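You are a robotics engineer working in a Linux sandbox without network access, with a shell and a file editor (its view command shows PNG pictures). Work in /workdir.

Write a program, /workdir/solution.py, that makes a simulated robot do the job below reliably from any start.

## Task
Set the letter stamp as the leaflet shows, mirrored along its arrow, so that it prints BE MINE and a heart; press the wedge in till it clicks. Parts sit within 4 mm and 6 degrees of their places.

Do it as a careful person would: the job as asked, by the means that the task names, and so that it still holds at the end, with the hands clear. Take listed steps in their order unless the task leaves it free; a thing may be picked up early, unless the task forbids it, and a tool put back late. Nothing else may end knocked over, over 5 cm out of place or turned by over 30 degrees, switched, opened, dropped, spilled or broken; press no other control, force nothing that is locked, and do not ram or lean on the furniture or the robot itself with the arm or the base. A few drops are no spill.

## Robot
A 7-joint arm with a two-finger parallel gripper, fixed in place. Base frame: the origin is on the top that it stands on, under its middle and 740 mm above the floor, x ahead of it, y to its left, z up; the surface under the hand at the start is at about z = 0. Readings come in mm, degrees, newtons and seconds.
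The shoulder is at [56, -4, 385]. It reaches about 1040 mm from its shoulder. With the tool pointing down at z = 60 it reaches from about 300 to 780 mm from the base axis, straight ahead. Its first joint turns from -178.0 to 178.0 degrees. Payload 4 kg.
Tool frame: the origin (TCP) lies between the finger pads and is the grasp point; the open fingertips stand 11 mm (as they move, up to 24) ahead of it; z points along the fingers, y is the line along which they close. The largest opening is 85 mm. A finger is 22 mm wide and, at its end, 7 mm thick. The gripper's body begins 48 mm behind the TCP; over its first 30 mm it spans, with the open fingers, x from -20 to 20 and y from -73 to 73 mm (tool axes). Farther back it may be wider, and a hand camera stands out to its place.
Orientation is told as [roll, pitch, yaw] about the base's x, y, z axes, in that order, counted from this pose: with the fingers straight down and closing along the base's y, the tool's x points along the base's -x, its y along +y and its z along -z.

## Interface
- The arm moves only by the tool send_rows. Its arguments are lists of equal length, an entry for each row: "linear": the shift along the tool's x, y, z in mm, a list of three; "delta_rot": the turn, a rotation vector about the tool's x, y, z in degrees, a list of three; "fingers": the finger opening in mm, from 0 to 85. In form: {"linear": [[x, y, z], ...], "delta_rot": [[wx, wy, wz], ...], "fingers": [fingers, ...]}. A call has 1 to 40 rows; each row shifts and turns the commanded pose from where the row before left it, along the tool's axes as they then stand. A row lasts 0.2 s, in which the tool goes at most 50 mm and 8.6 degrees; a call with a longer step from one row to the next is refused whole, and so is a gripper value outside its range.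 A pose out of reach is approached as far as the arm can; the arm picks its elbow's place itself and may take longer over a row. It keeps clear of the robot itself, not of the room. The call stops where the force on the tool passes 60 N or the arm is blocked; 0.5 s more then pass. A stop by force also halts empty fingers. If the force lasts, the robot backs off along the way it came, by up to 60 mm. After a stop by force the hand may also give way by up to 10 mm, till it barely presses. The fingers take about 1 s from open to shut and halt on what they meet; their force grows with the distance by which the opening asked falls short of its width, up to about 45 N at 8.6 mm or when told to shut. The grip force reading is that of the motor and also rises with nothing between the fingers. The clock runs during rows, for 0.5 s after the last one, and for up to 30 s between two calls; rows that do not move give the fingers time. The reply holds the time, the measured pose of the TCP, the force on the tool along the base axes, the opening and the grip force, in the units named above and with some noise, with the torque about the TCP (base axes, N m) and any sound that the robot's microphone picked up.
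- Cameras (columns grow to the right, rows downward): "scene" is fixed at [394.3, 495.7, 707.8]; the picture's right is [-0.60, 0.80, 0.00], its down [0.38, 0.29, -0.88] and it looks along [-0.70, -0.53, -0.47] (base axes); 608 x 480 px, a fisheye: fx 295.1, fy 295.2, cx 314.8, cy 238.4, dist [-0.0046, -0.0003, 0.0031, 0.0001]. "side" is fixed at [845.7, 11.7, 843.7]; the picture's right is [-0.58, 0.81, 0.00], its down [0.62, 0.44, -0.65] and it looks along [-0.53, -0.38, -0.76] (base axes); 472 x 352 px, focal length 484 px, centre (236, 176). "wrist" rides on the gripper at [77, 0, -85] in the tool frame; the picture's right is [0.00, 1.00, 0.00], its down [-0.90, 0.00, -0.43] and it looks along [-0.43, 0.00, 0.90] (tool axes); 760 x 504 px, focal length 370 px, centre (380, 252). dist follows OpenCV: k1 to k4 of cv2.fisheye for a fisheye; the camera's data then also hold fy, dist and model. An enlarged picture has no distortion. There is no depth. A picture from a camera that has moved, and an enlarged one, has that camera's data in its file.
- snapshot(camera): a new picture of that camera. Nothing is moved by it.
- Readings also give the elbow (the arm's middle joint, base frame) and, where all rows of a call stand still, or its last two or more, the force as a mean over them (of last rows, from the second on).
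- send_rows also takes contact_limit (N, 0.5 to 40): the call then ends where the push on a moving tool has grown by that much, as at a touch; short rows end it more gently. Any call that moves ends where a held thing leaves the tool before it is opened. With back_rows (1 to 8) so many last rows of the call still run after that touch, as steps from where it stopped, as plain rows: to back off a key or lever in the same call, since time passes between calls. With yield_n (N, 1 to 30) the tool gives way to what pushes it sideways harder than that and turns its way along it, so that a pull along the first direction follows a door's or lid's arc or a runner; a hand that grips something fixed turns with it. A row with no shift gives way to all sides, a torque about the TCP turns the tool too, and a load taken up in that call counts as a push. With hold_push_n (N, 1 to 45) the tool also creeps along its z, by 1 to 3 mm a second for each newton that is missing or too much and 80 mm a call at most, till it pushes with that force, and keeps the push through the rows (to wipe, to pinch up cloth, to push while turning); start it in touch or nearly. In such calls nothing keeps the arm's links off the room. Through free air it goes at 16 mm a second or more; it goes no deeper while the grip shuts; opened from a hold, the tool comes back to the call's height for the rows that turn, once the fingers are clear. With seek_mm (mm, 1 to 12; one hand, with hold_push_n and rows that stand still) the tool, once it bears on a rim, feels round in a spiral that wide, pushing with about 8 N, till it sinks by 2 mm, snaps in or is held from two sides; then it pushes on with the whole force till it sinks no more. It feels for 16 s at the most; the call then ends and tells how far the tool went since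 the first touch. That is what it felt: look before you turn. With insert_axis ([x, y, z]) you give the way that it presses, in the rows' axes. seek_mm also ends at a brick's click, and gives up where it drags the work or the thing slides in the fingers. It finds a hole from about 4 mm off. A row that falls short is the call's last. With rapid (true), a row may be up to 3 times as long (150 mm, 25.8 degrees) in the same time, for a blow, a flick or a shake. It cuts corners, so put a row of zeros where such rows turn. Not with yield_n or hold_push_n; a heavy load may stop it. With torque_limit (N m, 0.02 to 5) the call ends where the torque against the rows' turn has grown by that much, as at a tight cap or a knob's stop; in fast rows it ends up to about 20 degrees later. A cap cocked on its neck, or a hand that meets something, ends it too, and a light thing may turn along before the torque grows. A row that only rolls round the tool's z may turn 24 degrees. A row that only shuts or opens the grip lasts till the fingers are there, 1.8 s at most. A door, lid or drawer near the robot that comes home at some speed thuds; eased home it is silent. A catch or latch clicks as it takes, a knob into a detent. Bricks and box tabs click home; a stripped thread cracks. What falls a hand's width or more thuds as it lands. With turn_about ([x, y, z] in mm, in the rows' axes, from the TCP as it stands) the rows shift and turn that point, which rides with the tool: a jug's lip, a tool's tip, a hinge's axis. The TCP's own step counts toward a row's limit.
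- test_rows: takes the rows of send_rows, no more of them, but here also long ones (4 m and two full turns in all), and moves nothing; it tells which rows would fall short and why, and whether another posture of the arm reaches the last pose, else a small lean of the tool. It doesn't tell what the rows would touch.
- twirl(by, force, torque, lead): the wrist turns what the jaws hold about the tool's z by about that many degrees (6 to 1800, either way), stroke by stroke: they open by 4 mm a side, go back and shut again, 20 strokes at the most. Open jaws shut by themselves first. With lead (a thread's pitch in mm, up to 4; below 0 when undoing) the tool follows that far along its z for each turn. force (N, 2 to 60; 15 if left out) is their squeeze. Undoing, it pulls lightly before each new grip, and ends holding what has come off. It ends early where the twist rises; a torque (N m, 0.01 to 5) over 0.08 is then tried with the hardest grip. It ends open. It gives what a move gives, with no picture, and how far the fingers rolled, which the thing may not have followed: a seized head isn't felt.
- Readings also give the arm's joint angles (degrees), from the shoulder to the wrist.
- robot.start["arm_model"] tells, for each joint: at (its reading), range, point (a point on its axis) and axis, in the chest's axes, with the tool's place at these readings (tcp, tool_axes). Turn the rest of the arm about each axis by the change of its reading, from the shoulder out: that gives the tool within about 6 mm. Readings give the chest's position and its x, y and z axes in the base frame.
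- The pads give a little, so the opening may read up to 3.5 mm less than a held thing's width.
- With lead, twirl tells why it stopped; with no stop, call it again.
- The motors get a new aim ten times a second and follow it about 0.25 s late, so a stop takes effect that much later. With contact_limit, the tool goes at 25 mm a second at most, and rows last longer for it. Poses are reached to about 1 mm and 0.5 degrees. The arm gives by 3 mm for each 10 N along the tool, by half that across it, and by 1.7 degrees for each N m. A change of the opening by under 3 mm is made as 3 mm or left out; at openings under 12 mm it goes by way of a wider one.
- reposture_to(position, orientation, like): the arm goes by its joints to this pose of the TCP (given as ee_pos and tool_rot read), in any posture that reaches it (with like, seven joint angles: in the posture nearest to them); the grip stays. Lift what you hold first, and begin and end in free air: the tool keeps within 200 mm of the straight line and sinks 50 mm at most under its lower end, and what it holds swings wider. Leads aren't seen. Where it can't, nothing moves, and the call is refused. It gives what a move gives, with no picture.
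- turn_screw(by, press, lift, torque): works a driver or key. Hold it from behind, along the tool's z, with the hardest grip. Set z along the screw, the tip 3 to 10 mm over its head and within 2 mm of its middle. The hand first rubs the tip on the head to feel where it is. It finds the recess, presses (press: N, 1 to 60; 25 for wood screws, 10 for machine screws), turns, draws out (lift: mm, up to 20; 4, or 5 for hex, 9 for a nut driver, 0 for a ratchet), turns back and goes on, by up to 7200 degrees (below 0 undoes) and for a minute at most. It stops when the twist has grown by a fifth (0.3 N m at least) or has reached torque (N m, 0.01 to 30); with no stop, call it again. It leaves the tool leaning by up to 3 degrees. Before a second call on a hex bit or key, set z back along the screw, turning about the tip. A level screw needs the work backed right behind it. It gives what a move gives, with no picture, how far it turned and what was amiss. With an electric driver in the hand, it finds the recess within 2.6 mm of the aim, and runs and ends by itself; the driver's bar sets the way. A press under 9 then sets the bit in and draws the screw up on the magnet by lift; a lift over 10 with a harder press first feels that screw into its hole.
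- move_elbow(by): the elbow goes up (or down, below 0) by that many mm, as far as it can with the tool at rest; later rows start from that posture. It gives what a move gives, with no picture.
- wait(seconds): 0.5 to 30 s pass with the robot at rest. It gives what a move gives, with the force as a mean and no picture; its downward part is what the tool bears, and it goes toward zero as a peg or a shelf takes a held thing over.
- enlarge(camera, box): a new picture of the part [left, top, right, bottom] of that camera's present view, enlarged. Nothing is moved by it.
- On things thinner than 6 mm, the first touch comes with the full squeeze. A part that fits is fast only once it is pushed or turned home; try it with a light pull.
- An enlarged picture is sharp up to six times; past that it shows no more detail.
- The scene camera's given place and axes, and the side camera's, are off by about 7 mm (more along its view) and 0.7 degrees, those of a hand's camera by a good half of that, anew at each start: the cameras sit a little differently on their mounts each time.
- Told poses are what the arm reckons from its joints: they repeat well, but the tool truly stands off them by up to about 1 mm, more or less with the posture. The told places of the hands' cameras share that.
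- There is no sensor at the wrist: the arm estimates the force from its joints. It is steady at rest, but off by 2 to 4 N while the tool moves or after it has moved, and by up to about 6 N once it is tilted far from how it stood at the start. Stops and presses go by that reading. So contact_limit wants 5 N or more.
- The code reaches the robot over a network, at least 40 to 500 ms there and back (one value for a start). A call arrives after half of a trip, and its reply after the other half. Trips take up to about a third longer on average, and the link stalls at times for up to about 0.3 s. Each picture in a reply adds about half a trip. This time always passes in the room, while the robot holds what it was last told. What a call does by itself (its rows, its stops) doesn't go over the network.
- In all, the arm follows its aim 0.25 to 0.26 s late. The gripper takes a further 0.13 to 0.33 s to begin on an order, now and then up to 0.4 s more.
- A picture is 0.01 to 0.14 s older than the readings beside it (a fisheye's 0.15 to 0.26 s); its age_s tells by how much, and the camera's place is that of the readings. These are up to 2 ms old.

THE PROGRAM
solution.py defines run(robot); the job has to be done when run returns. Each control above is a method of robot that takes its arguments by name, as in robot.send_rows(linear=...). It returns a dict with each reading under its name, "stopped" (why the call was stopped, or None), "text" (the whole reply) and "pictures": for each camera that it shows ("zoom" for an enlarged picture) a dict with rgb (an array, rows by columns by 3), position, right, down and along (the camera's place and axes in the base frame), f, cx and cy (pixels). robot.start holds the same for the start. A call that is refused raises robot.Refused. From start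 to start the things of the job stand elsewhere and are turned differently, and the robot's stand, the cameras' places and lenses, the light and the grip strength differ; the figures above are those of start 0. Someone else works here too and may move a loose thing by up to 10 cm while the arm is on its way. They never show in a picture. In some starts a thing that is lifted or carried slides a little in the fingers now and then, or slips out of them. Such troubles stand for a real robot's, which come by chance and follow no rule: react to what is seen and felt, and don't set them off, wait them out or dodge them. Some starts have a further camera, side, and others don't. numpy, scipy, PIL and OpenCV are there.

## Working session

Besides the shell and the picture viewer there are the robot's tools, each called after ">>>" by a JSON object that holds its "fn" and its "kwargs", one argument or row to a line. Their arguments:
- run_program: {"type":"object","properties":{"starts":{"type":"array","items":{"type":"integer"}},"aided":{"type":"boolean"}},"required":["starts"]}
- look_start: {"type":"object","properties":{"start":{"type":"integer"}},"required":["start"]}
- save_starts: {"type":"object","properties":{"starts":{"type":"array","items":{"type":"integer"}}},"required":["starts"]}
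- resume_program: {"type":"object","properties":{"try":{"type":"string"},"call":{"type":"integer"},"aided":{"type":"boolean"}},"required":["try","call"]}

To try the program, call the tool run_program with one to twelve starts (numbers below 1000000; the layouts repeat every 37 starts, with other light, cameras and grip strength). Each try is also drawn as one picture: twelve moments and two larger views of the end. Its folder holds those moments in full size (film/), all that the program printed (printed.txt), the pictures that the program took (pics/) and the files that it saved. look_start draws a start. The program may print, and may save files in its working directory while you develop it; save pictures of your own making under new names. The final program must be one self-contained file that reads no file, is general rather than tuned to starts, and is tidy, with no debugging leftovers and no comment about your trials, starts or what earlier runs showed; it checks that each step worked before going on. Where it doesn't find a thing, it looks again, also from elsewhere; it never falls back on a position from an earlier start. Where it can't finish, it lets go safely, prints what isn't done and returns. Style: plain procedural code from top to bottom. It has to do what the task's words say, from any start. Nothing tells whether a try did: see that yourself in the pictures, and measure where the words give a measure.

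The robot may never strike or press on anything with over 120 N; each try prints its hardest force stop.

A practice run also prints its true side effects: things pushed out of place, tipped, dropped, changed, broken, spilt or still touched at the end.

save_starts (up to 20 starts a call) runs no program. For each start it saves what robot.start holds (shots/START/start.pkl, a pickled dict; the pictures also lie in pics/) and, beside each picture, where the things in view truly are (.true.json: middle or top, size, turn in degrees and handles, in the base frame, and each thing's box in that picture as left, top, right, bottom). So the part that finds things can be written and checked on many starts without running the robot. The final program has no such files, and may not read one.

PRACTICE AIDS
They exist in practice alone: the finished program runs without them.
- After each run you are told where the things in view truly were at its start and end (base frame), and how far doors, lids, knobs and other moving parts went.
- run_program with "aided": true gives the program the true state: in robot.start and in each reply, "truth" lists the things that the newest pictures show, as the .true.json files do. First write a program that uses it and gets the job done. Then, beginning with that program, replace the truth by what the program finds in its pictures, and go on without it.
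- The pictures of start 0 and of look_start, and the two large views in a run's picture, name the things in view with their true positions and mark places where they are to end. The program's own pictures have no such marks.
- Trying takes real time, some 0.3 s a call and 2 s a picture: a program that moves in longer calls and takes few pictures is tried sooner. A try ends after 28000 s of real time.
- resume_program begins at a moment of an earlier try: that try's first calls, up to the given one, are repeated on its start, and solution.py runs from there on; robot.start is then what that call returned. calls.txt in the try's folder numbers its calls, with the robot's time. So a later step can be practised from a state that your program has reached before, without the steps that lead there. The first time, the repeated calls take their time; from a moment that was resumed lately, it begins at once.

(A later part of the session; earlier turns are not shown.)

```bash
cd /workdir && cat src/c_see.py
```

```text
# -------------------------------------------------------------------------------------- pictures

def make_view(job, picture):
    told = job["tool"] @ CAMERA
    logs = np.log(cv2.GaussianBlur(picture["rgb"].astype(np.float32), (0, 0), 0.8) + 8)
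    hand = hand_boxes(job["reply"]["opening"], pose=job["tool"])
    if job["held"]:
        hand.append(part_box(job["held"]["kind"], job["tool"] @ job["held"]["in_hand"], 2))
    return {"told": told, "eye": told @ job["mount"], "f": picture["f"],
            "centre": np.array([picture["cx"], picture["cy"]]) - 0.5,
            "logs": logs + job["balance"],
            "hand": [(pose, half + 1.5) for pose, half in hand[:1] + hand[4:]]}


def snapshot(job):
    return make_view(job, job["robot"].snapshot(camera="wrist")["pictures"]["wrist"])


def close_up(job, point, radius):
    """An enlarged picture of what lies within the radius round a point."""
    ray = carry(inv(job["tool"] @ CAMERA @ job["mount"]), point)
    size = np.array(PICTURE)
    half = size / 2 * np.clip(2 * CAMERA_F * radius / ray[2] / size[1], 0.17, 1)
    middle = np.clip(size / 2 + CAMERA_F * ray[:2] / ray[2], half, size - half)
    corners = [int(round(value)) for value in (*(middle - half), *(middle + half))]
    return make_view(job, job["robot"].enlarge(camera="wrist", box=corners)["pictures"]["zoom"])


def project(view, points):
    rays = (points - view["eye"][:3, 3]) @ view["eye"][:3, :3]
    return rays[..., :2] / np.maximum(rays[..., 2:], 1) * view["f"] + view["centre"]


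def ground_points(view, pixels, z):
    """Where the rays through the pixels come down to the height z."""
    rays = np.insert((pixels - view["centre"]) / view["f"], 2, 1, axis=-1) @ view["eye"][:3, :3].T
    eye = view["eye"][:3, 3]
    return eye + rays * (z - eye[2]) / np.minimum(rays[..., 2:], -0.05)


def silhouette(view, boxes):
    """A map of the picture that tells where one of the boxes is seen."""
    pixels = np.dstack(np.meshgrid(*(np.arange(0, size, 4) for size in PICTURE))) + 1.5
    points = ground_points(view, pixels, 0).reshape(-1, 3)
    covered = hidden(view["eye"][:3, 3], points, boxes).reshape(pixels.shape[:2])
    return cv2.resize(np.float32(covered), PICTURE) > 0.5


def sample(view, layer, points):
    """What a map of the picture holds at rows of points; 0 outside the picture."""
    return cv2.remap(layer, project(view, points).astype(np.float32), None, cv2.INTER_LINEAR)


def hues(view):
    """The logarithms of red over green and of green over blue."""
    logs = cv2.GaussianBlur(view["logs"], (0, 0), 1)
    return logs[..., 0] - logs[..., 1], logs[..., 1] - logs[..., 2]


def greenness(view):
    return np.clip((-0.1 - hues(view)[0]) / 0.04, -1, 1)


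def find_edges(edges, view, pose, reach):
    """For the model's visible edge points: the way across, how far the edge is, how clear it is."""
    eye = view["eye"][:3, 3]
    points = carry(pose, edges["points"])
    rays = unit(points - eye)
    seen = (np.einsum("nij,nj->ni", edges["normals"], rays @ pose[:3, :3]) < -0.12).any(1)
    seen &= (np.abs(project(view, points) - np.array(PICTURE) / 2) < np.array(PICTURE) / 2 - 4).all(1)
    seen[seen] = ~hidden(eye, points[seen], view["hand"] + view.get("screens", []))
    points, along = points[seen], edges["directions"][seen] @ pose[:3, :3].T
    across = unit(np.cross(rays[seen], along))
    if not len(points):
        return points, across, np.zeros(0), np.zeros(0)
    pitch = max(norm(pose[:3, 3] - eye) / view["f"], reach / 12)
    offsets = np.arange(-int(reach / pitch) - 4, int(reach / pitch) + 5) * pitch
    middles = project(view, points)
    sideways, lengthways = (project(view, points + way) - middles for way in (across, along))
    pixels = (middles[:, None, None] + sideways[:, None, None] * offsets[:, None, None]
              + lengthways[:, None, None] * np.linspace(-0.7, 0.7, 5)[:, None])
    profiles = cv2.remap(view["logs"], pixels.reshape(len(points), -1, 2).astype(np.float32), None,
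                         cv2.INTER_LINEAR, borderMode=cv2.BORDER_REPLICATE)
    profiles = profiles.reshape(len(points), -1, 5, 3).mean(2)
    slopes = 2.5 * norm(gaussian_filter1d(profiles, 1, axis=1, order=1, mode="nearest"), axis=2)
    peaks = (slopes[:, 1:-1] >= slopes[:, :-2]) & (slopes[:, 1:-1] >= slopes[:, 2:])
    merit = peaks * np.minimum(slopes[:, 1:-1], 0.25) * np.exp(-(offsets[1:-1] / reach) ** 2)
    best = merit.argmax(1) + 1
    before, peak, after = (slopes[np.arange(len(points)), best + i] for i in (-1, 0, 1))
    fraction = np.clip(0.5 * (before - after) / np.minimum(before - 2 * peak + after, -1e-9), -1, 1)
    return points, across, offsets[best] + pitch * fraction, np.clip((peak - 0.03) / 0.1, 0, 1)


def align(edges, views, pose, reaches, freedom):
    """Draws a pose onto the edges in the views, within the freedom of its shifts and turns.

    Each view may be off by a little, and by more along its ray, where only the model's size tells.
    Returns the pose and the share of its edges that were found.
    """
    size = np.ptp(edges["points"], axis=0).max()
    rays = [(pose[:3, 3] - view["eye"][:3, 3]) * 0.6 / size for view in views]
    slacks = [np.column_stack([0.3 * np.eye(3), ray]) for ray in rays]
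    stiffness = np.r_[freedom, np.ones(4 * len(views))] ** -2.0
    state = np.zeros(len(stiffness))
    for reach in reaches:
        blocks, gaps, weights = [], [], []
        for i, (view, slack) in enumerate(zip(views, slacks)):
            own = slice(6 + 4 * i, 10 + 4 * i)
            seen = nudged(pose, state[:6] + np.r_[slack @ state[own], 0, 0, 0])
            points, across, gap, weight = find_edges(edges, view, seen, reach)
            block = np.zeros((len(points), len(state)))
            block[:, :3], block[:, own] = across, across @ slack
            block[:, 3:6] = np.radians(np.cross(points - seen[:3, 3], across))
            blocks.append(block)
            gaps.append(gap)
            weights.append(weight)
        slopes, gaps, weights = np.vstack(blocks), np.concatenate(gaps), np.concatenate(weights)
        step = np.zeros(len(state))
        for width in (0.6, 0.6, 0.4, 0.3, 0.3):
            trust = weights / (1 + ((gaps - slopes @ step) / (reach * width)) ** 2) ** 2
            weighted = slopes.T * trust / (0.5 * reach) ** 2
            step = np.linalg.solve(weighted @ slopes + np.diag(stiffness),
                                   weighted @ gaps - stiffness * state)
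        state += step
    found = weights * np.exp(-((gaps - slopes @ step) / (0.5 * reach)) ** 2)
    return nudged(pose, state[:6]), found.sum() / max(len(found), 20)


def viewpoint(point, distance, rotation, ahead, aside):
    """The tool's pose from which the camera sees the point at these angles from the fingers."""
    ray = rotation[:3, :3] @ unit(np.append(np.tan(np.radians([-ahead, aside])), 1))
    return frame(rotation[:3, :3], point - distance * ray - rotation[:3, :3] @ CAMERA_PLACE), ray


def bearing(job, point):
    offset = point[:2] - job["shoulder"][:2]
    return np.degrees(np.arctan2(offset[1], offset[0]))


def patch(pose, half_x, half_y):
    return carry(pose, list(itertools.product((-half_x, 0, half_x), (-half_y, 0, half_y), [0])))


def in_view(job, tool, points):
    """Tells for each point whether the camera sees it above the fingers, with the tool so."""
    rays = carry(inv(tool @ CAMERA @ job["mount"]), points)
    return (np.abs(rays[:, 0]) < 0.95 * rays[:, 2]) & (np.abs(rays[:, 1] + 0.23 * rays[:, 2]) < 0.41 * rays[:, 2])


def face(job, point, distance, earlier=(), slant=30, side=None, area=None):
    """Takes the camera to where it sees the point, slanted by about that much from the vertical.

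    As far as it can, it looks from another direction than the earlier views did, from the given
    side, and so that the points of the area are in view too.
    """
    others = [unit(point - view["eye"][:3, 3]) for view in earlier]
    options = []
    for lean, spin in itertools.product((0, -20, 20, -40, -60), range(40, 321, 20)):
        rotation = turn(z=bearing(job, point)) @ turn(y=lean) @ turn(z=spin) @ DOWN
        effort = abs(lean) / 20 + apart(job["aim"], rotation)[1] / 50
        for ahead, aside in itertools.product((5, 16, 27), (-28, -14, 0, 14, 28)):
            pose, ray = viewpoint(point, distance, rotation, ahead, aside)
            spread = min([np.degrees(np.arccos(min(ray @ other, 1))) for other in others] + [55])
            cost = (effort + norm(pose[:3, 3] - job["aim"][:3, 3]) / 200 - spread / 4
                    + abs(np.degrees(np.arccos(-ray[2])) - slant) / 6)
            if side is not None:
                cost += 30 * max(ray @ side, -0.8)
            if area is not None:
                cost -= 3 * in_view(job, pose, area).sum()
            options.append((cost + 2 * whim(job), pose))
    hand, room = hand_boxes(job["reply"]["opening"]), room_boxes(job)
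    for _, pose in sorted(options, key=lambda option: option[0]):
        if (70 < pose[2, 3] < 340 and reachable(job, [pose]) and clearance([pose], hand, room) > 15
                and not hidden((pose @ CAMERA)[:3, 3], point[None], tall_boxes(job))[0]
                and route(job, pose)):
            travel(job, pose)
            return
    job["stuck"] = True
    raise OutOfSight("there is no place to look from")


# --------------------------------------------------------------------- the holder and the leaflet

def level_grid(pose, reach, cell, z):
    steps = np.arange(-reach, reach + 1, cell)
    xs, ys = np.meshgrid(steps, steps)
    return carry(pose, np.dstack([xs, ys, np.full(xs.shape, z)]))


def best_rectangle(evidence, grid, half_x, half_y):
    """The pose of the rectangle that holds the most evidence, and the mean evidence within it."""
    middle = len(grid) // 2
    cells = int(np.hypot(half_x, half_y) / norm(grid[0, 1] - grid[0, 0])) + 1
    window = grid[middle - cells:middle + cells + 1, middle - cells:middle + cells + 1]
    best = (-1, None)
    for yaw in range(0, 180, 3):
        local = np.abs(carry(turn(z=-yaw), window - grid[middle, middle]))
        kernel = np.float32((local[..., 0] < half_x) & (local[..., 1] < half_y))
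        means = cv2.filter2D(evidence, -1, kernel / kernel.sum(), borderType=cv2.BORDER_CONSTANT)
        if means.max() > best[0]:
            best = means.max(), shift(*grid.reshape(-1, 3)[means.argmax(), :2]) @ turn(z=yaw)
    return best[1], best[0]


def balance_colours(job, view):
    """Sets the camera's gains so that the board has its own green."""
    red, yellow = hues(view)
    green = (red < -0.09) & (view["logs"][..., 1] > 4) & ~silhouette(view, view["hand"])
    if green.mean() > 0.03:
        gains = np.float32([GREEN[0] - np.median(red[green]), 0, np.median(yellow[green]) - GREEN[1]])
        job["balance"] = job["balance"] + gains
        view["logs"] += gains


def find_board(job):
    """Finds the green board from high up, and returns a view of all of it."""
    send(job, [shift(z=max(0, 320 - job["aim"][2, 3])) @ job["aim"]])
    grid = level_grid(np.eye(4), 1300, 10, BOARD_TOP)
    evidence = np.zeros(grid.shape[:2], np.float32)
    for look in range(12):
        view = snapshot(job)
        balance_colours(job, view)
        evidence = 0.8 * evidence + sample(view, greenness(view) * ~silhouette(view, view["hand"]), grid)
        board, share = best_rectangle(np.clip(evidence, -1, 1), grid, BOARD_X, BOARD_Y)
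        if look and share > 0.55 and in_view(job, job["tool"], patch(board, 130, 80)).all():
            job["board"] = board
            return view
        if share > 0.05:
            face(job, board[:3, 3], 415, slant=12, area=patch(board, 260, 120))
        else:
            turned = [nudged(job["aim"], np.array([0, 0, 0, 0, 0, spin])) for spin in (85, 150)]
            travel(job, turned[0] if reachable(job, turned[:1]) else turned[1])
    raise Setback("the green board is not to be seen")


def find_holder(job, view):
    """Finds the holder on the board, and which way round it lies."""
    grid = level_grid(job["board"], 360, 3, HOLDER_TOP - 5)
    local = np.abs(carry(inv(job["board"]), grid))
    on_board = (local[..., 0] < BOARD_X - 10) & (local[..., 1] < BOARD_Y - 10)
    evidence = np.where(on_board, -sample(view, greenness(view) * ~silhouette(view, view["hand"]), grid), -0.5)
    rough, share = best_rectangle(np.float32(evidence), grid, HOLDER_X, HOLDER_Y)
    if share < 0.6:
        raise Setback("the holder is not to be seen")
    rough = align(HOLDER_EDGES, [view], rough, (8, 6, 4, 3, 2), (10, 10, 5, 0.5, 0.5, 10))[0]
    brightness = []
    for pose in (rough, rough @ turn(z=180)):
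        shaft = carry(pose, [[(x, ARROW[4][1], HOLDER_TOP) for x in range(64, 88, 2)]])
        brightness.append(sample(view, view["logs"], shaft).mean())
    if abs(brightness[0] - brightness[1]) < 0.15:
        raise Setback("the holder's arrow is not to be seen")
    job["holder"] = shift(*rough[:2, 3]) @ turn(z=yaw_of(rough) + 180 * np.argmax(brightness))
    if job["holder"][:3, 0] @ job["board"][:3, 0] < 0:
        job["board"] = job["board"] @ turn(z=180)
    if "leaflet" not in job:
        job["leaflet"], job["leaflet_width"] = job["board"] @ shift(y=BOARD_Y), 500


def fit_holder(view, guess):
    """The holder's pose as one view shows it, and the share of its edges that were found."""
    best = (guess, 0)
    offsets = itertools.product((0, -10, 10, -20, 20), (0, -8, 8, -16, 16), (0, -8, 8))
    for offset in sorted(offsets, key=norm):
        level = (10, 10, 10, 0.01, 0.01, 3)
        pose = align(HOLDER_EDGES, [view], guess @ shift(*offset), (8, 6, 4, 3, 2), level)[0]
        fit = align(HOLDER_EDGES, [view], pose, (2, 1.5, 1, 0.8), (3, 3, 3, 1, 1, 1))
        best = max(best, fit, key=lambda entry: entry[1])
        if best[1] > 0.85:
            break
    return best


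def solve_mount(holder, sightings):
    """The camera's mount and the holder's pose that agree best with the sightings."""
    def poses_of(values):
        return (shift(*values[:3]) @ turn(*values[3:6]),
                holder @ shift(*values[6:9]) @ turn(z=values[9]))

    def misfit(values):
        mount, pose = poses_of(values)
        errors = [values[:3] / 4, values[3:6] / 0.4, [pose[2, 3] / 0.3]]
        for told, relative in sightings:
            top = shift(z=HOLDER_TOP)
            between = inv(pose @ top) @ told @ mount @ relative @ top
            errors += [between[:3, 3] / 0.3, turn_of(between) / (0.4, 0.2, 0.1)]
        return np.concatenate(errors)

    result = least_squares(misfit, np.zeros(10), loss="cauchy", f_scale=3)
    if np.percentile(np.abs(result.fun), 80) > 2.5:
        raise Setback("the views of the holder do not agree")
    return poses_of(result.x)


def calibrate(job):
    """Finds how the camera sits on its mount, by looking at the holder from all round."""
    middle = carry(job["holder"], (0, 0, HOLDER_TOP))
    stations = [(45, 0), (112, -22), (112, 22), (180, 0), (248, -22), (248, 22), (315, 0)]
    if job["reply"]["joint angles"][6] > 0:
        stations.reverse()
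    sightings = []
    for spin, aside in stations:
        pose = viewpoint(middle, 215, turn(z=bearing(job, middle) + spin) @ DOWN, 17, aside)[0]
        if not reachable(job, [pose]) or not route(job, pose):
            continue
        travel(job, pose)
        view = close_up(job, middle, 100)
        seen, found = fit_holder(view, job["holder"])
        if found > 0.72:
            sightings.append((view["told"], inv(view["eye"]) @ seen))
    if len(sightings) < 4:
        raise Setback("the holder was not seen from enough sides")
    job["mount"], job["holder"] = solve_mount(job["holder"], sightings)


def align_outline(corners, views, layers, pose, reaches):
    """Draws a level pose onto the borders in the views' maps."""
    edges = sample_edges([(start, end, [(0, 0, 1)] * 2) for start, end in zip(corners, corners[1:])], 8)
    views = [dict(view, logs=cv2.merge([0.1 * layer] * 3)) for view, layer in zip(views, layers)]
    return align(edges, views, pose, reaches, (20, 20, 0.01, 0.01, 0.01, 5))[0]


def measure_board(job, views):
    rim = [(x * BOARD_X, y * BOARD_Y, BOARD_TOP)
           for x, y in ((-1, -1), (1, -1), (1, 1), (-1, 1), (-1, -1))]
    greens = [greenness(view) for view in views]
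    job["board"] = align_outline(rim, views, greens, job["board"], (20, 12, 6, 3))


def find_leaflet(job, views):
    """Finds the foot of the leaflet, where its white margin meets the table."""
    lean = turn(x=LEAFLET_LEAN)
    foot = np.linspace(-LEAFLET_X + 5, LEAFLET_X - 5, 24)
    paper = [(x, 6, 0) for x in foot]
    table = [(x, -6, 0) for x in foot]
    for side, height in itertools.product((-1, 1), np.linspace(8, 70, 8)):
        paper.append((side * (LEAFLET_X - 6), height, 0))
        table.append((side * (LEAFLET_X + 6), height, 0))
    points = carry(lean, paper + table)
    signs = np.repeat([1, -1], len(paper)) / len(paper)
    shifts = np.array(list(itertools.product(range(-260, 261, 4), range(120, 261, 3), [0])))
    whites = [np.clip((0.2 - np.abs(hues(view)).sum(0)) / 0.1, -1, 1) for view in views]
    layers = [white * ~silhouette(view, view["hand"]) for view, white in zip(views, whites)]
    best = (0.5, None)
    for yaw in range(-12, 13):
        placed = carry(job["board"], carry(turn(z=yaw), points) + shifts[:, None])
        seen = sum(sample(view, layer, placed) for view, layer in zip(views, layers))
        scores = np.clip(seen / 2, -1, 1) @ signs
        if scores.max() > best[0]:
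            best = scores.max(), job["board"] @ shift(*shifts[scores.argmax()]) @ turn(z=yaw)
    if best[1] is None:
        raise Setback("the leaflet is not to be seen")
    rim = carry(lean, [(x * LEAFLET_X, y, 0) for x, y in ((-1, 80), (-1, 1), (1, 1), (1, 80))])
    job["leaflet"] = align_outline(rim, views, whites, best[1], (8, 5, 3))
    job["leaflet_width"] = LEAFLET_X + 2


def overview(job):
    """Views of the whole board and of what lies round it."""
    views = []
    for x, y in ((-260, 120), (0, 120), (260, 120), (260, -110), (0, -110), (-260, -110)):
        middle = job["board"] @ shift(x, y)
        face(job, middle[:3, 3], 390, slant=15, area=patch(middle, 170, 115))
        views.append(snapshot(job))
    return views


def find_bearings(job):
    """Finds the board, the holder and the leaflet, and how the camera sits."""
    for name in ("holder", "leaflet"):
        job.pop(name, None)
    find_holder(job, find_board(job))
    views = overview(job)
    find_leaflet(job, views)
    calibrate(job)
    for view in views:
        view["eye"] = view["told"] @ job["mount"]
    measure_board(job, views)
    find_leaflet(job, views)
    return views
```

```bash
cd /workdir && cat src/d_parts.py src/h_log.py
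```

```text
# ------------------------------------------------------------------------------------- the parts

def glyph_points(kind, step):
    """A grid of points over a letter's face, and which of them lie on the raised letter."""
    width, height, depth = SIZES[kind]
    xs, ys = (np.arange(-size / 2 + step / 2, size / 2, step) for size in (width, height))
    points = np.array([(x, y, depth / 2) for x in xs for y in ys])
    rings = [np.float32(ring) for ring in GLYPHS.get(kind, [])]
    inside = [sum(cv2.pointPolygonTest(ring, (x, y), False) >= 0 for ring in rings) == 1
              for x, y, _ in points]
    return points[inside]


def part_model(kind):
    """A part's corners, its edges, points spread over its body and points on its raised letter."""
    x, y, z = np.array(SIZES[kind]) / 2
    levels = [(-z, x, y), (z - RELIEF * (kind in GLYPHS), x, y)]
    if kind == "wedge":
        levels = [(-z, 4, 9), (0, x, y), (z, x, y)]
    faces, edges = solid(levels)
    skin, normals = [], []
    for a, b, c, d in faces:
        across, along = (max(2, round(norm(side) / 4)) for side in (b - a, d - a))
        for u, v in itertools.product((np.arange(across) + 0.5) / across,
                                      (np.arange(along) + 0.5) / along):
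            skin.append((a + (b - a) * u) * (1 - v) + (d + (c - d) * u) * v)
            normals.append(np.cross(c - a, d - b) / 2 / across / along)
    for ring in GLYPHS.get(kind, []):
        edges += outline(ring, z)
        for start, end in zip(ring[-1:] + ring, ring):
            wall = unit(np.array([end[1] - start[1], start[0] - end[0], 0]))
            edges.append(((*start, z - RELIEF), (*end, z - RELIEF), [wall, wall]))
    model = {"corners": np.unique(faces.reshape(-1, 3), axis=0), "skin": np.array(skin),
             "areas": np.array(normals), "edges": sample_edges(edges, 2)}
    if kind in GLYPHS:
        model["ink"] = {step: glyph_points(kind, step) for step in (1.7, 0.6)}
    return model


MODELS = {kind: part_model(kind) for kind in SIZES}
RESTS = [turn(), turn(y=90), turn(y=-90), turn(x=90), turn(x=-90), turn(x=180)]


def unlike_table(view, table):
    """How much each pixel differs from the table round about; 1 is just beyond its grain."""
    layers = np.dstack([*hues(view), cv2.GaussianBlur(view["logs"][..., 1], (0, 0), 1)])
    typical = np.median(layers[table][::7], axis=0)
    scale = np.float32([400, 400, 100])
    filled = np.where(table[..., None], layers - typical, 0) * scale + 128
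    shrink = min(0.25, view["eye"][2, 3] / view["f"] / 4)
    small = cv2.resize(filled, None, fx=shrink, fy=shrink, interpolation=cv2.INTER_AREA)
    usual = cv2.medianBlur(np.uint8(np.clip(np.round(small), 0, 255)), 21)
    change = layers - typical - (cv2.resize(np.float32(usual), PICTURE) - 128) / scale
    return norm(change[..., :2], axis=2) / 0.08 + np.abs(change[..., 2]) / 0.55


def add_evidence(job, view, point=None, screens=()):
    """Adds maps to a view that tell, from -1 to 1, where it shows parts other than the screens."""
    red, yellow = hues(view)
    green = greenness(view)
    view["screens"] = list(screens)
    known = ~silhouette(view, view["hand"] + view["screens"] + tall_boxes(job))
    board = silhouette(view, [board_box(job, 2)])
    rim = board & ~silhouette(view, [board_box(job, -2, BOARD_TOP - 0.1)])
    table = known & ~board & (green < 0)
    if point is not None:
        table &= ~silhouette(view, [box(shift(*point), *[(-20, 20)] * 3)])
    body = np.where(rim, np.minimum(-green, 0), -green)
    if table.mean() > 0.01:
        unlike = np.clip(2 * (unlike_table(view, table) - 1), -1, 1)
        body = np.where(board, body, np.minimum(body, unlike))
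    coloured = np.clip((red + yellow - 0.17) / 0.08, -1, 1)
    body = np.where(silhouette(view, holder_boxes(job["holder"], 2)), coloured, body)
    ink = np.clip((red - yellow - 0.33) / 0.1, -1, 1)
    gold = np.clip((yellow - 0.5) / 0.1, -1, 1)
    wooden = np.clip((yellow - red - 0.04) / 0.05, -1, 1)
    maps = {"ink": ink, "any": np.maximum.reduce([body, ink, gold]),
            "letter": np.maximum(np.minimum(body, 0.6 + 0.4 * wooden), ink),
            "spacer": np.minimum.reduce([body, -ink, -gold, 0.4 - 0.6 * wooden]),
            "wedge": np.minimum.reduce([np.maximum(body, gold), wooden, 0.7 + 0.3 * gold])}
    view["maps"] = {name: np.float32(layer * known) for name, layer in maps.items()}


def covers(kind, views, poses, step=1.7):
    """How much of the evidence each pose covers, in square mm as the views see it."""
    model, total = MODELS[kind], 0
    layers = [(model["skin"], model["areas"], "letter" if kind in GLYPHS else kind)]
    if kind in GLYPHS:
        ink = model["ink"][step]
        layers.append((ink, np.tile((0, 0, 3 * step ** 2), (len(ink), 1)), "ink"))
    for view in views:
        local = inv(view["eye"]) @ poses
        eyes = -np.einsum("nji,nj->ni", local[:, :3, :3], local[:, :3, 3])
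        nearness = (view["distance"] / norm(eyes, axis=1)) ** 2 / norm(eyes, axis=1)
        lens = np.array([[view["f"], 0, view["centre"][0]], [0, view["f"], view["centre"][1]], [0, 0, 1]])
        cameras = np.float32(lens @ local[:, :3])
        for points, areas, name in layers:
            u, v, depth = (cameras[:, i, :3] @ np.float32(points.T) + cameras[:, i, 3:] for i in range(3))
            values = cv2.remap(view["maps"][name], u / depth, v / depth, cv2.INTER_LINEAR)
            facing = np.maximum(eyes @ areas.T - (areas * points).sum(1), 0)
            total = total + (values * facing).sum(1) * nearness
    return total / len(views)


def ground_under(job, point):
    """The height of the table, the board or the holder's floor under a point."""
    if (np.abs(carry(inv(job["holder"]), point))[:2] < (HOLDER_X, HOLDER_Y)).all():
        return CHANNEL_FLOOR
    return BOARD_TOP * (np.abs(carry(inv(job["board"]), point))[:2] < (BOARD_X, BOARD_Y)).all()


def rested(kind, pose, ground):
    """The pose, raised or lowered till the part's lowest corner is at the ground's height."""
    return shift(z=ground - carry(pose, MODELS[kind]["corners"])[:, 2].min()) @ pose


def climb(job, kind, views, poses, plan):
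    """Improves the poses by random trials; the plan gives the trials' size and how many go on."""
    scores = covers(kind, views, poses)
    for size, keep in plan:
        order = np.argsort(-scores)[:keep]
        poses, scores = poses[order], scores[order]
        count = max(8, 200 // len(poses))
        steps = job["random"].normal(size=(len(poses) * count, 6)) * size * (1, 1, 0.7, 3.5, 3.5, 4)
        steps[::2, 3:5] = 0
        steps *= job["random"].uniform(0.2, 1, (len(steps), 1))
        trials = nudged(np.repeat(poses, count, axis=0), steps)
        results = covers(kind, views, trials).reshape(-1, count)
        better = results.max(1) > scores
        winners = (results.argmax(1) + count * np.arange(len(poses)))[better]
        poses[better], scores[better] = trials[winners], results.max(1)[better]
    order = np.argsort(-scores)
    return poses[order], scores[order]


def recognise(job, views, point, kinds):
    """What part lies near the point: fits of the kinds to the views, the best one first."""
    for view in views:
        view["distance"] = norm(view["eye"][:3, 3] - point)
    ground, trials = ground_under(job, point), []
    for kind in kinds:
        seeds = [rested(kind, shift(*point) @ turn(z=yaw) @ rest, ground)
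                 for rest in RESTS for yaw in range(0, 360, 20)]
        plan = [(4, 108)] * 3 + [(3, 60)] * 3 + [(2, 30)] * 4
        trials.append((kind, *climb(job, kind, views, np.array(seeds), plan)))
    most = max(scores[0] for _, _, scores in trials)
    fits = []
    for kind, poses, scores in trials:
        if scores[0] < 0.75 * most:
            continue
        poses, scores = climb(job, kind, views, poses, [(1.5, 24)] * 3 + [(0.8, 16)] * 4)
        tried = []
        for pose, score in zip(poses, scores):
            if len(tried) < 6 and score > 0.8 * most and all(apart(pose, t)[1] > 15 for t in tried):
                tried.append(pose)
                pose, found = align(MODELS[kind]["edges"], views, pose, (2.5, 2, 1.5, 1, 0.7, 0.6),
                                    (3, 3, 3, 10, 10, 10))
                cover = covers(kind, views, pose[None], 0.6)[0]
                fits.append({"kind": kind, "pose": pose, "found": found, "cover": cover,
                             "merit": found + 1.5 * cover / max(most, 100)})
    return sorted(fits, key=lambda fit: -fit["merit"])


def strange_spots(job, views):
    """The places at which the views show something that is no known part."""
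    xs, ys = np.meshgrid(np.arange(-440, 441, 2), np.arange(-240, 261, 2))
    grid = carry(job["board"], np.dstack([xs, ys, np.full(xs.shape, 15)]))
    screens = [part_box(part["kind"], part["pose"], 4) for part in job["parts"]]
    screens.append(box(job["holder"], (-CHANNEL_X - 2, -77), (-17, 17), (0, HOLDER_TOP + 1)))
    total, weight = 0, 0.3
    for view in views:
        add_evidence(job, view, screens=screens)
        steep = unit(view["eye"][:3, 3] - grid)[..., 2] > 0.6
        evidence = sample(view, view["maps"]["any"], grid) * steep
        total, weight = total + evidence, weight + np.abs(evidence)
    strength = cv2.GaussianBlur(np.maximum(total / weight, 0), (0, 0), 3)
    spots = []
    while strength.max() > 0.3:
        spots.append(grid.reshape(-1, 3)[strength.argmax()])
        strength[norm(grid - spots[-1], axis=2) < 28] = 0
    return spots


def levelled(job, kind, pose):
    """The pose, set exactly level if the part lies flat on what is under it."""
    flat = rested(kind, squared(pose, UP), ground_under(job, pose[:3, 3]))
    distance, angle = apart(pose, flat)
    return flat if distance < 1.5 and angle < 2.5 else pose


def forget(job, part):
    job["parts"] = [other for other in job["parts"] if other is not part]


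def doubt(job, part):
    """Drops a part from the list, and notes that its place needs a new look."""
    forget(job, part)
    job["doubts"].append(part["pose"][:3, 3])


def screens_for(job, part=None):
    return [part_box(other["kind"], other["pose"]) for other in job["parts"] if other is not part]


def fit_level(job, part, views, guess):
    """A part's pose on the level of the guess, and the share of its edges that were found."""
    views = [dict(view, screens=screens_for(job, part)) for view in views]
    edges, level = MODELS[part["kind"]]["edges"], (4, 4, 0.01, 0.01, 0.01, 8)
    reaches = (3, 2, 1.5, 1, 0.7, 0.6)
    return max((align(edges, views, guess, some, level) for some in (reaches, reaches[3:])),
               key=lambda fit: fit[1])


def refit(job, part, views):
    """Corrects a part's pose by the views; tells whether it is still there."""
    pose, found = fit_level(job, part, views, part["pose"])
    if found > 0.45:
        part["pose"] = pose
    return found > 0.45


def examine(job, point, kinds=tuple(SIZES)):
    """Looks closely at a place and takes note of the part that lies there, if there is one."""
    views, side = [], None
    job["examined"].append(point)
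    for count in range(1, 5):
        face(job, point, 200, views if side is None else (), 30 if side is None else 50, side)
        views.append(close_up(job, point, 42))
        for part in loose_parts(job):
            if count == 1 and norm(part["pose"][:2, 3] - point[:2]) < 35 and not refit(job, part, views):
                forget(job, part)
        add_evidence(job, views[-1], point, screens_for(job))
        around = point + np.array([list(itertools.product(range(-12, 13, 3), repeat=3))])
        if count < 3 and (sample(views[-1], views[-1]["maps"]["any"], around) > 0).mean() < 0.1:
            return
        if count == 1:
            continue
        fits = recognise(job, views, point, kinds)
        if not fits or fits[0]["cover"] < 150:
            return
        best = fits[0]
        point, normal = best["pose"][:3, 3], best["pose"][:3, 2]
        shown = max(unit(view["eye"][:3, 3] - point) @ normal for view in views)
        sure = best["kind"] not in GLYPHS or shown > 0.5
        if sure and best["found"] > 0.55 or side is not None:
            break
        side = None if sure or normal[2] < -0.5 else normal
    if best["found"] > 0.45:
        pose = levelled(job, best["kind"], best["pose"])
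        job["parts"].append({"kind": best["kind"], "pose": pose, "sure": sure})


def still_there(job, part, views):
    """Tells whether wide views leave a part where it was; it counts as there if they miss it."""
    middle = part["pose"][:3, 3]
    points = carry(part["pose"], MODELS[part["kind"]]["skin"] * 0.7)[None]
    evidence = [sample(view, view["maps"]["any"], points).mean() for view in views
                if unit(view["eye"][:3, 3] - middle)[2] > 0.6]
    return sum(evidence) > -0.4 or max(evidence) > 0.2


def take_stock(job, views, near=None):
    """Brings the list of parts up to date with wide views; tells whether the hand has moved."""
    for view in views:
        add_evidence(job, view)
    for part in loose_parts(job):
        if not still_there(job, part, views):
            forget(job, part)
    spots, moved = strange_spots(job, views), False
    if near is not None:
        spots = [spot for spot in spots if norm(spot[:2] - near[:2]) < 90]
    while spots:
        spots.sort(key=lambda spot: -norm(spot - job["aim"][:3, 3]))
        spot = spots.pop()
        known = [part_box(part["kind"], part["pose"], 3) for part in job["parts"]]
        if hidden(spot + (0, 0, 100), spot[None] - (0, 0, 15), known)[0]:
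            continue
        if all(norm(spot[:2] - point[:2]) > 12 for point in job["examined"]):
            moved = True
            set_fingers(job, 85)
            try:
                examine(job, spot)
            except OutOfSight:
                continue
    return moved


def look_round(job, point):
    """Takes stock anew round a point."""
    set_fingers(job, 85)
    job["examined"] = [other for other in job["examined"] if norm(other[:2] - point[:2]) > 130]
    face(job, point, 330, slant=15, area=patch(shift(*point), 90, 90))
    take_stock(job, [snapshot(job)])


import pickle, time, traceback, functools
LOGF = open('log.txt', 'w'); JOB = {}; VIEWS = []; NCALL = [0]; DEPTH = [0]
np.set_printoptions(precision=1, suppress=True, linewidth=200)
_print = print
def log(*a):
    _print('%6.1f #%d' % (JOB['job']['reply']['time_s'] if JOB else 0, NCALL[0]), ' ' * DEPTH[0], *a, file=LOGF, flush=True)
def P(T):
    H = JOB['job'].get('holder', np.eye(4)); L = inv(H) @ T
    return '%s y%.1f t%.1f' % (L[:3, 3], yaw_of(L), np.degrees(np.arccos(np.clip(L[2, 2], -1, 1))))
def brief(x):
    if isinstance(x, dict):
        if 'robot' in x or 'logs' in x: return ''
        if 'kind' in x: return '%s@%s%s' % (x['kind'], P(x['pose']), ' f%.2f c%d m%.2f' % (x['found'], x['cover'], x['merit']) if 'merit' in x else '')
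        if 'grip' in x: return 'plan w%d o%d stage %s' % (x['width'], x['opening'], 'stage' in x and P(x['stage']))
    if isinstance(x, np.ndarray) and x.shape == (4, 4): return P(x)
    if isinstance(x, np.ndarray) and x.shape == (3,): return str(carry(inv(JOB['job'].get('holder', np.eye(4))), x))
    if isinstance(x, (list, tuple)): return '[' + ' | '.join(brief(y) for y in x[:3] if not isinstance(y, str)) + ']'
    return '%.2f' % x if isinstance(x, float) else str(x)
def trace(name, enter=False, after=None):
    f = globals()[name]
    def g(*a, **k):
        if enter: log('>', name, *[brief(x) for x in a]); DEPTH[0] += 1
        try: r = f(*a, **k)
        except Exception as e:
            if enter: log('!', name, e)
            raise
        finally: DEPTH[0] -= enter
        if after: log(name, after(r, *a))
        elif not enter: log(name, brief(r))
        return r
    globals()[name] = g
for n in 'examine pick_up put_down put_aside insert press_wedge start_afresh look_round overview'.split(): trace(n, True)
for n in 'recognise staging_plan strange_spots'.split(): trace(n)
LAST = [0]; _align = align
def align(*a):
    r = _align(*a); LAST[0] = r[1]; return r
trace('fit_level', after=lambda r, job, part, *a: '%s %s %.2f' % (part['kind'], P(r[0]), r[1]))
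trace('fit_holder', after=lambda r, *a: '%.2f' % r[1])
trace('lower', after=lambda r, job, *a: '%.1f %s %s' % (r, job['reply']['wrist_force'], job['reply']['stopped']))
_lih = look_in_hand
def look_in_hand(job):
    b = job['held']['in_hand']; r = _lih(job); a = job['held']['in_hand']
    log('in hand', r, a[:3, 3] - b[:3, 3], turn_of(a @ inv(b)), '%.2f' % LAST[0], job['reply']['opening']); return r
trace('track_holder', after=lambda *a: '%.2f' % LAST[0])
_mv = make_view
def make_view(job, picture):
    v = _mv(job, picture)
    VIEWS.append({k: x for k, x in v.items() if k != 'logs'} | {'balance': job['balance'].copy(), 'call': NCALL[0], 'tool': job['tool'], 'state': pickle.dumps({k: v for k, v in job.items() if k not in ('robot', 'reply')}), 'reply': {k: v for k, v in job['reply'].items() if k != 'pictures'}})
    return v
TRUTH = {}
def print(*a):
    log('PRINT', *a); _print(*a)
class Spy:
    def __init__(s, r): s.r = r; s.start = r.start; s.Refused = r.Refused
    def __getattr__(s, n):
        def f(**k):
            NCALL[0] += 1; r = getattr(s.r, n)(**k)
            if n == 'reposture_to': log('REPOSTURE', np.round(s.j), np.round(r['joint angles']))
            if n == 'move_elbow' and abs(r['joint angles'][2]) > 35: log('elbow', np.round(s.j), np.round(r['joint angles']), np.subtract(r['ee_pos'], s.p))
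            if 'joint angles' in r:
                s.j = np.array(r['joint angles']); s.p = r['ee_pos']
                if abs(s.j[2]) > 45 or s.j[5] < -15 or abs(s.j[4]) > 130 or abs(s.j[6]) > 170: log('POSTURE', np.round(s.j))
            for t in r.get('truth', []): TRUTH[t['name'], tuple(np.round(np.array(t['centre']) / 1))] = t
            if r.get('stopped'): log('STOP', r['stopped'][:52], r['wrist_force'], r['opening'])
            extra = [l for l in r['text'].split('\n') if any(w in l.lower() for w in ('sound', 'click', 'thud', 'short', 'heard'))]
            if extra: log('TEXT', extra, r.get('heard'))
            return r
        return f
_sj = start_job
RESUME = None; STATES = {}
def start_job(robot):
    job = JOB['job'] = _sj(Spy(robot))
    if RESUME:
        import base64; old = pickle.loads(base64.b64decode(RESUME))
        job.update({k: v for k, v in old.items() if k not in ('tool',)})
    return job
_tu = take_step
def take_step(job):
    STATES[NCALL[0]] = pickle.dumps({k: v for k, v in job.items() if k not in ('robot', 'reply')}); log('LOOP'); return _tu(job)
_send = send
def send(job, poses, *a, **k):
    r = _send(job, poses, *a, **k)
    if r and 'fell short' in r: log('SHORT', np.round(apart(poses[-1], job['tool'])) if len(poses) else '', np.round(job['reply']['joint angles']), job['reply']['text'][:200].replace('\n', ' '))
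    return r
_run = run
def run(robot):
    t0 = time.process_time()
    try: _run(robot)
    except Exception: print(traceback.format_exc()[-300:]); log(traceback.format_exc())
    job = JOB['job']; print('row', len(row_of(job)) if 'holder' in job else None, 'cpu', round(time.process_time() - t0))
    pickle.dump({'states': STATES, 'views': VIEWS, 'job': {k: v for k, v in job.items() if k != 'robot'}}, open('out.pkl', 'wb'))
```

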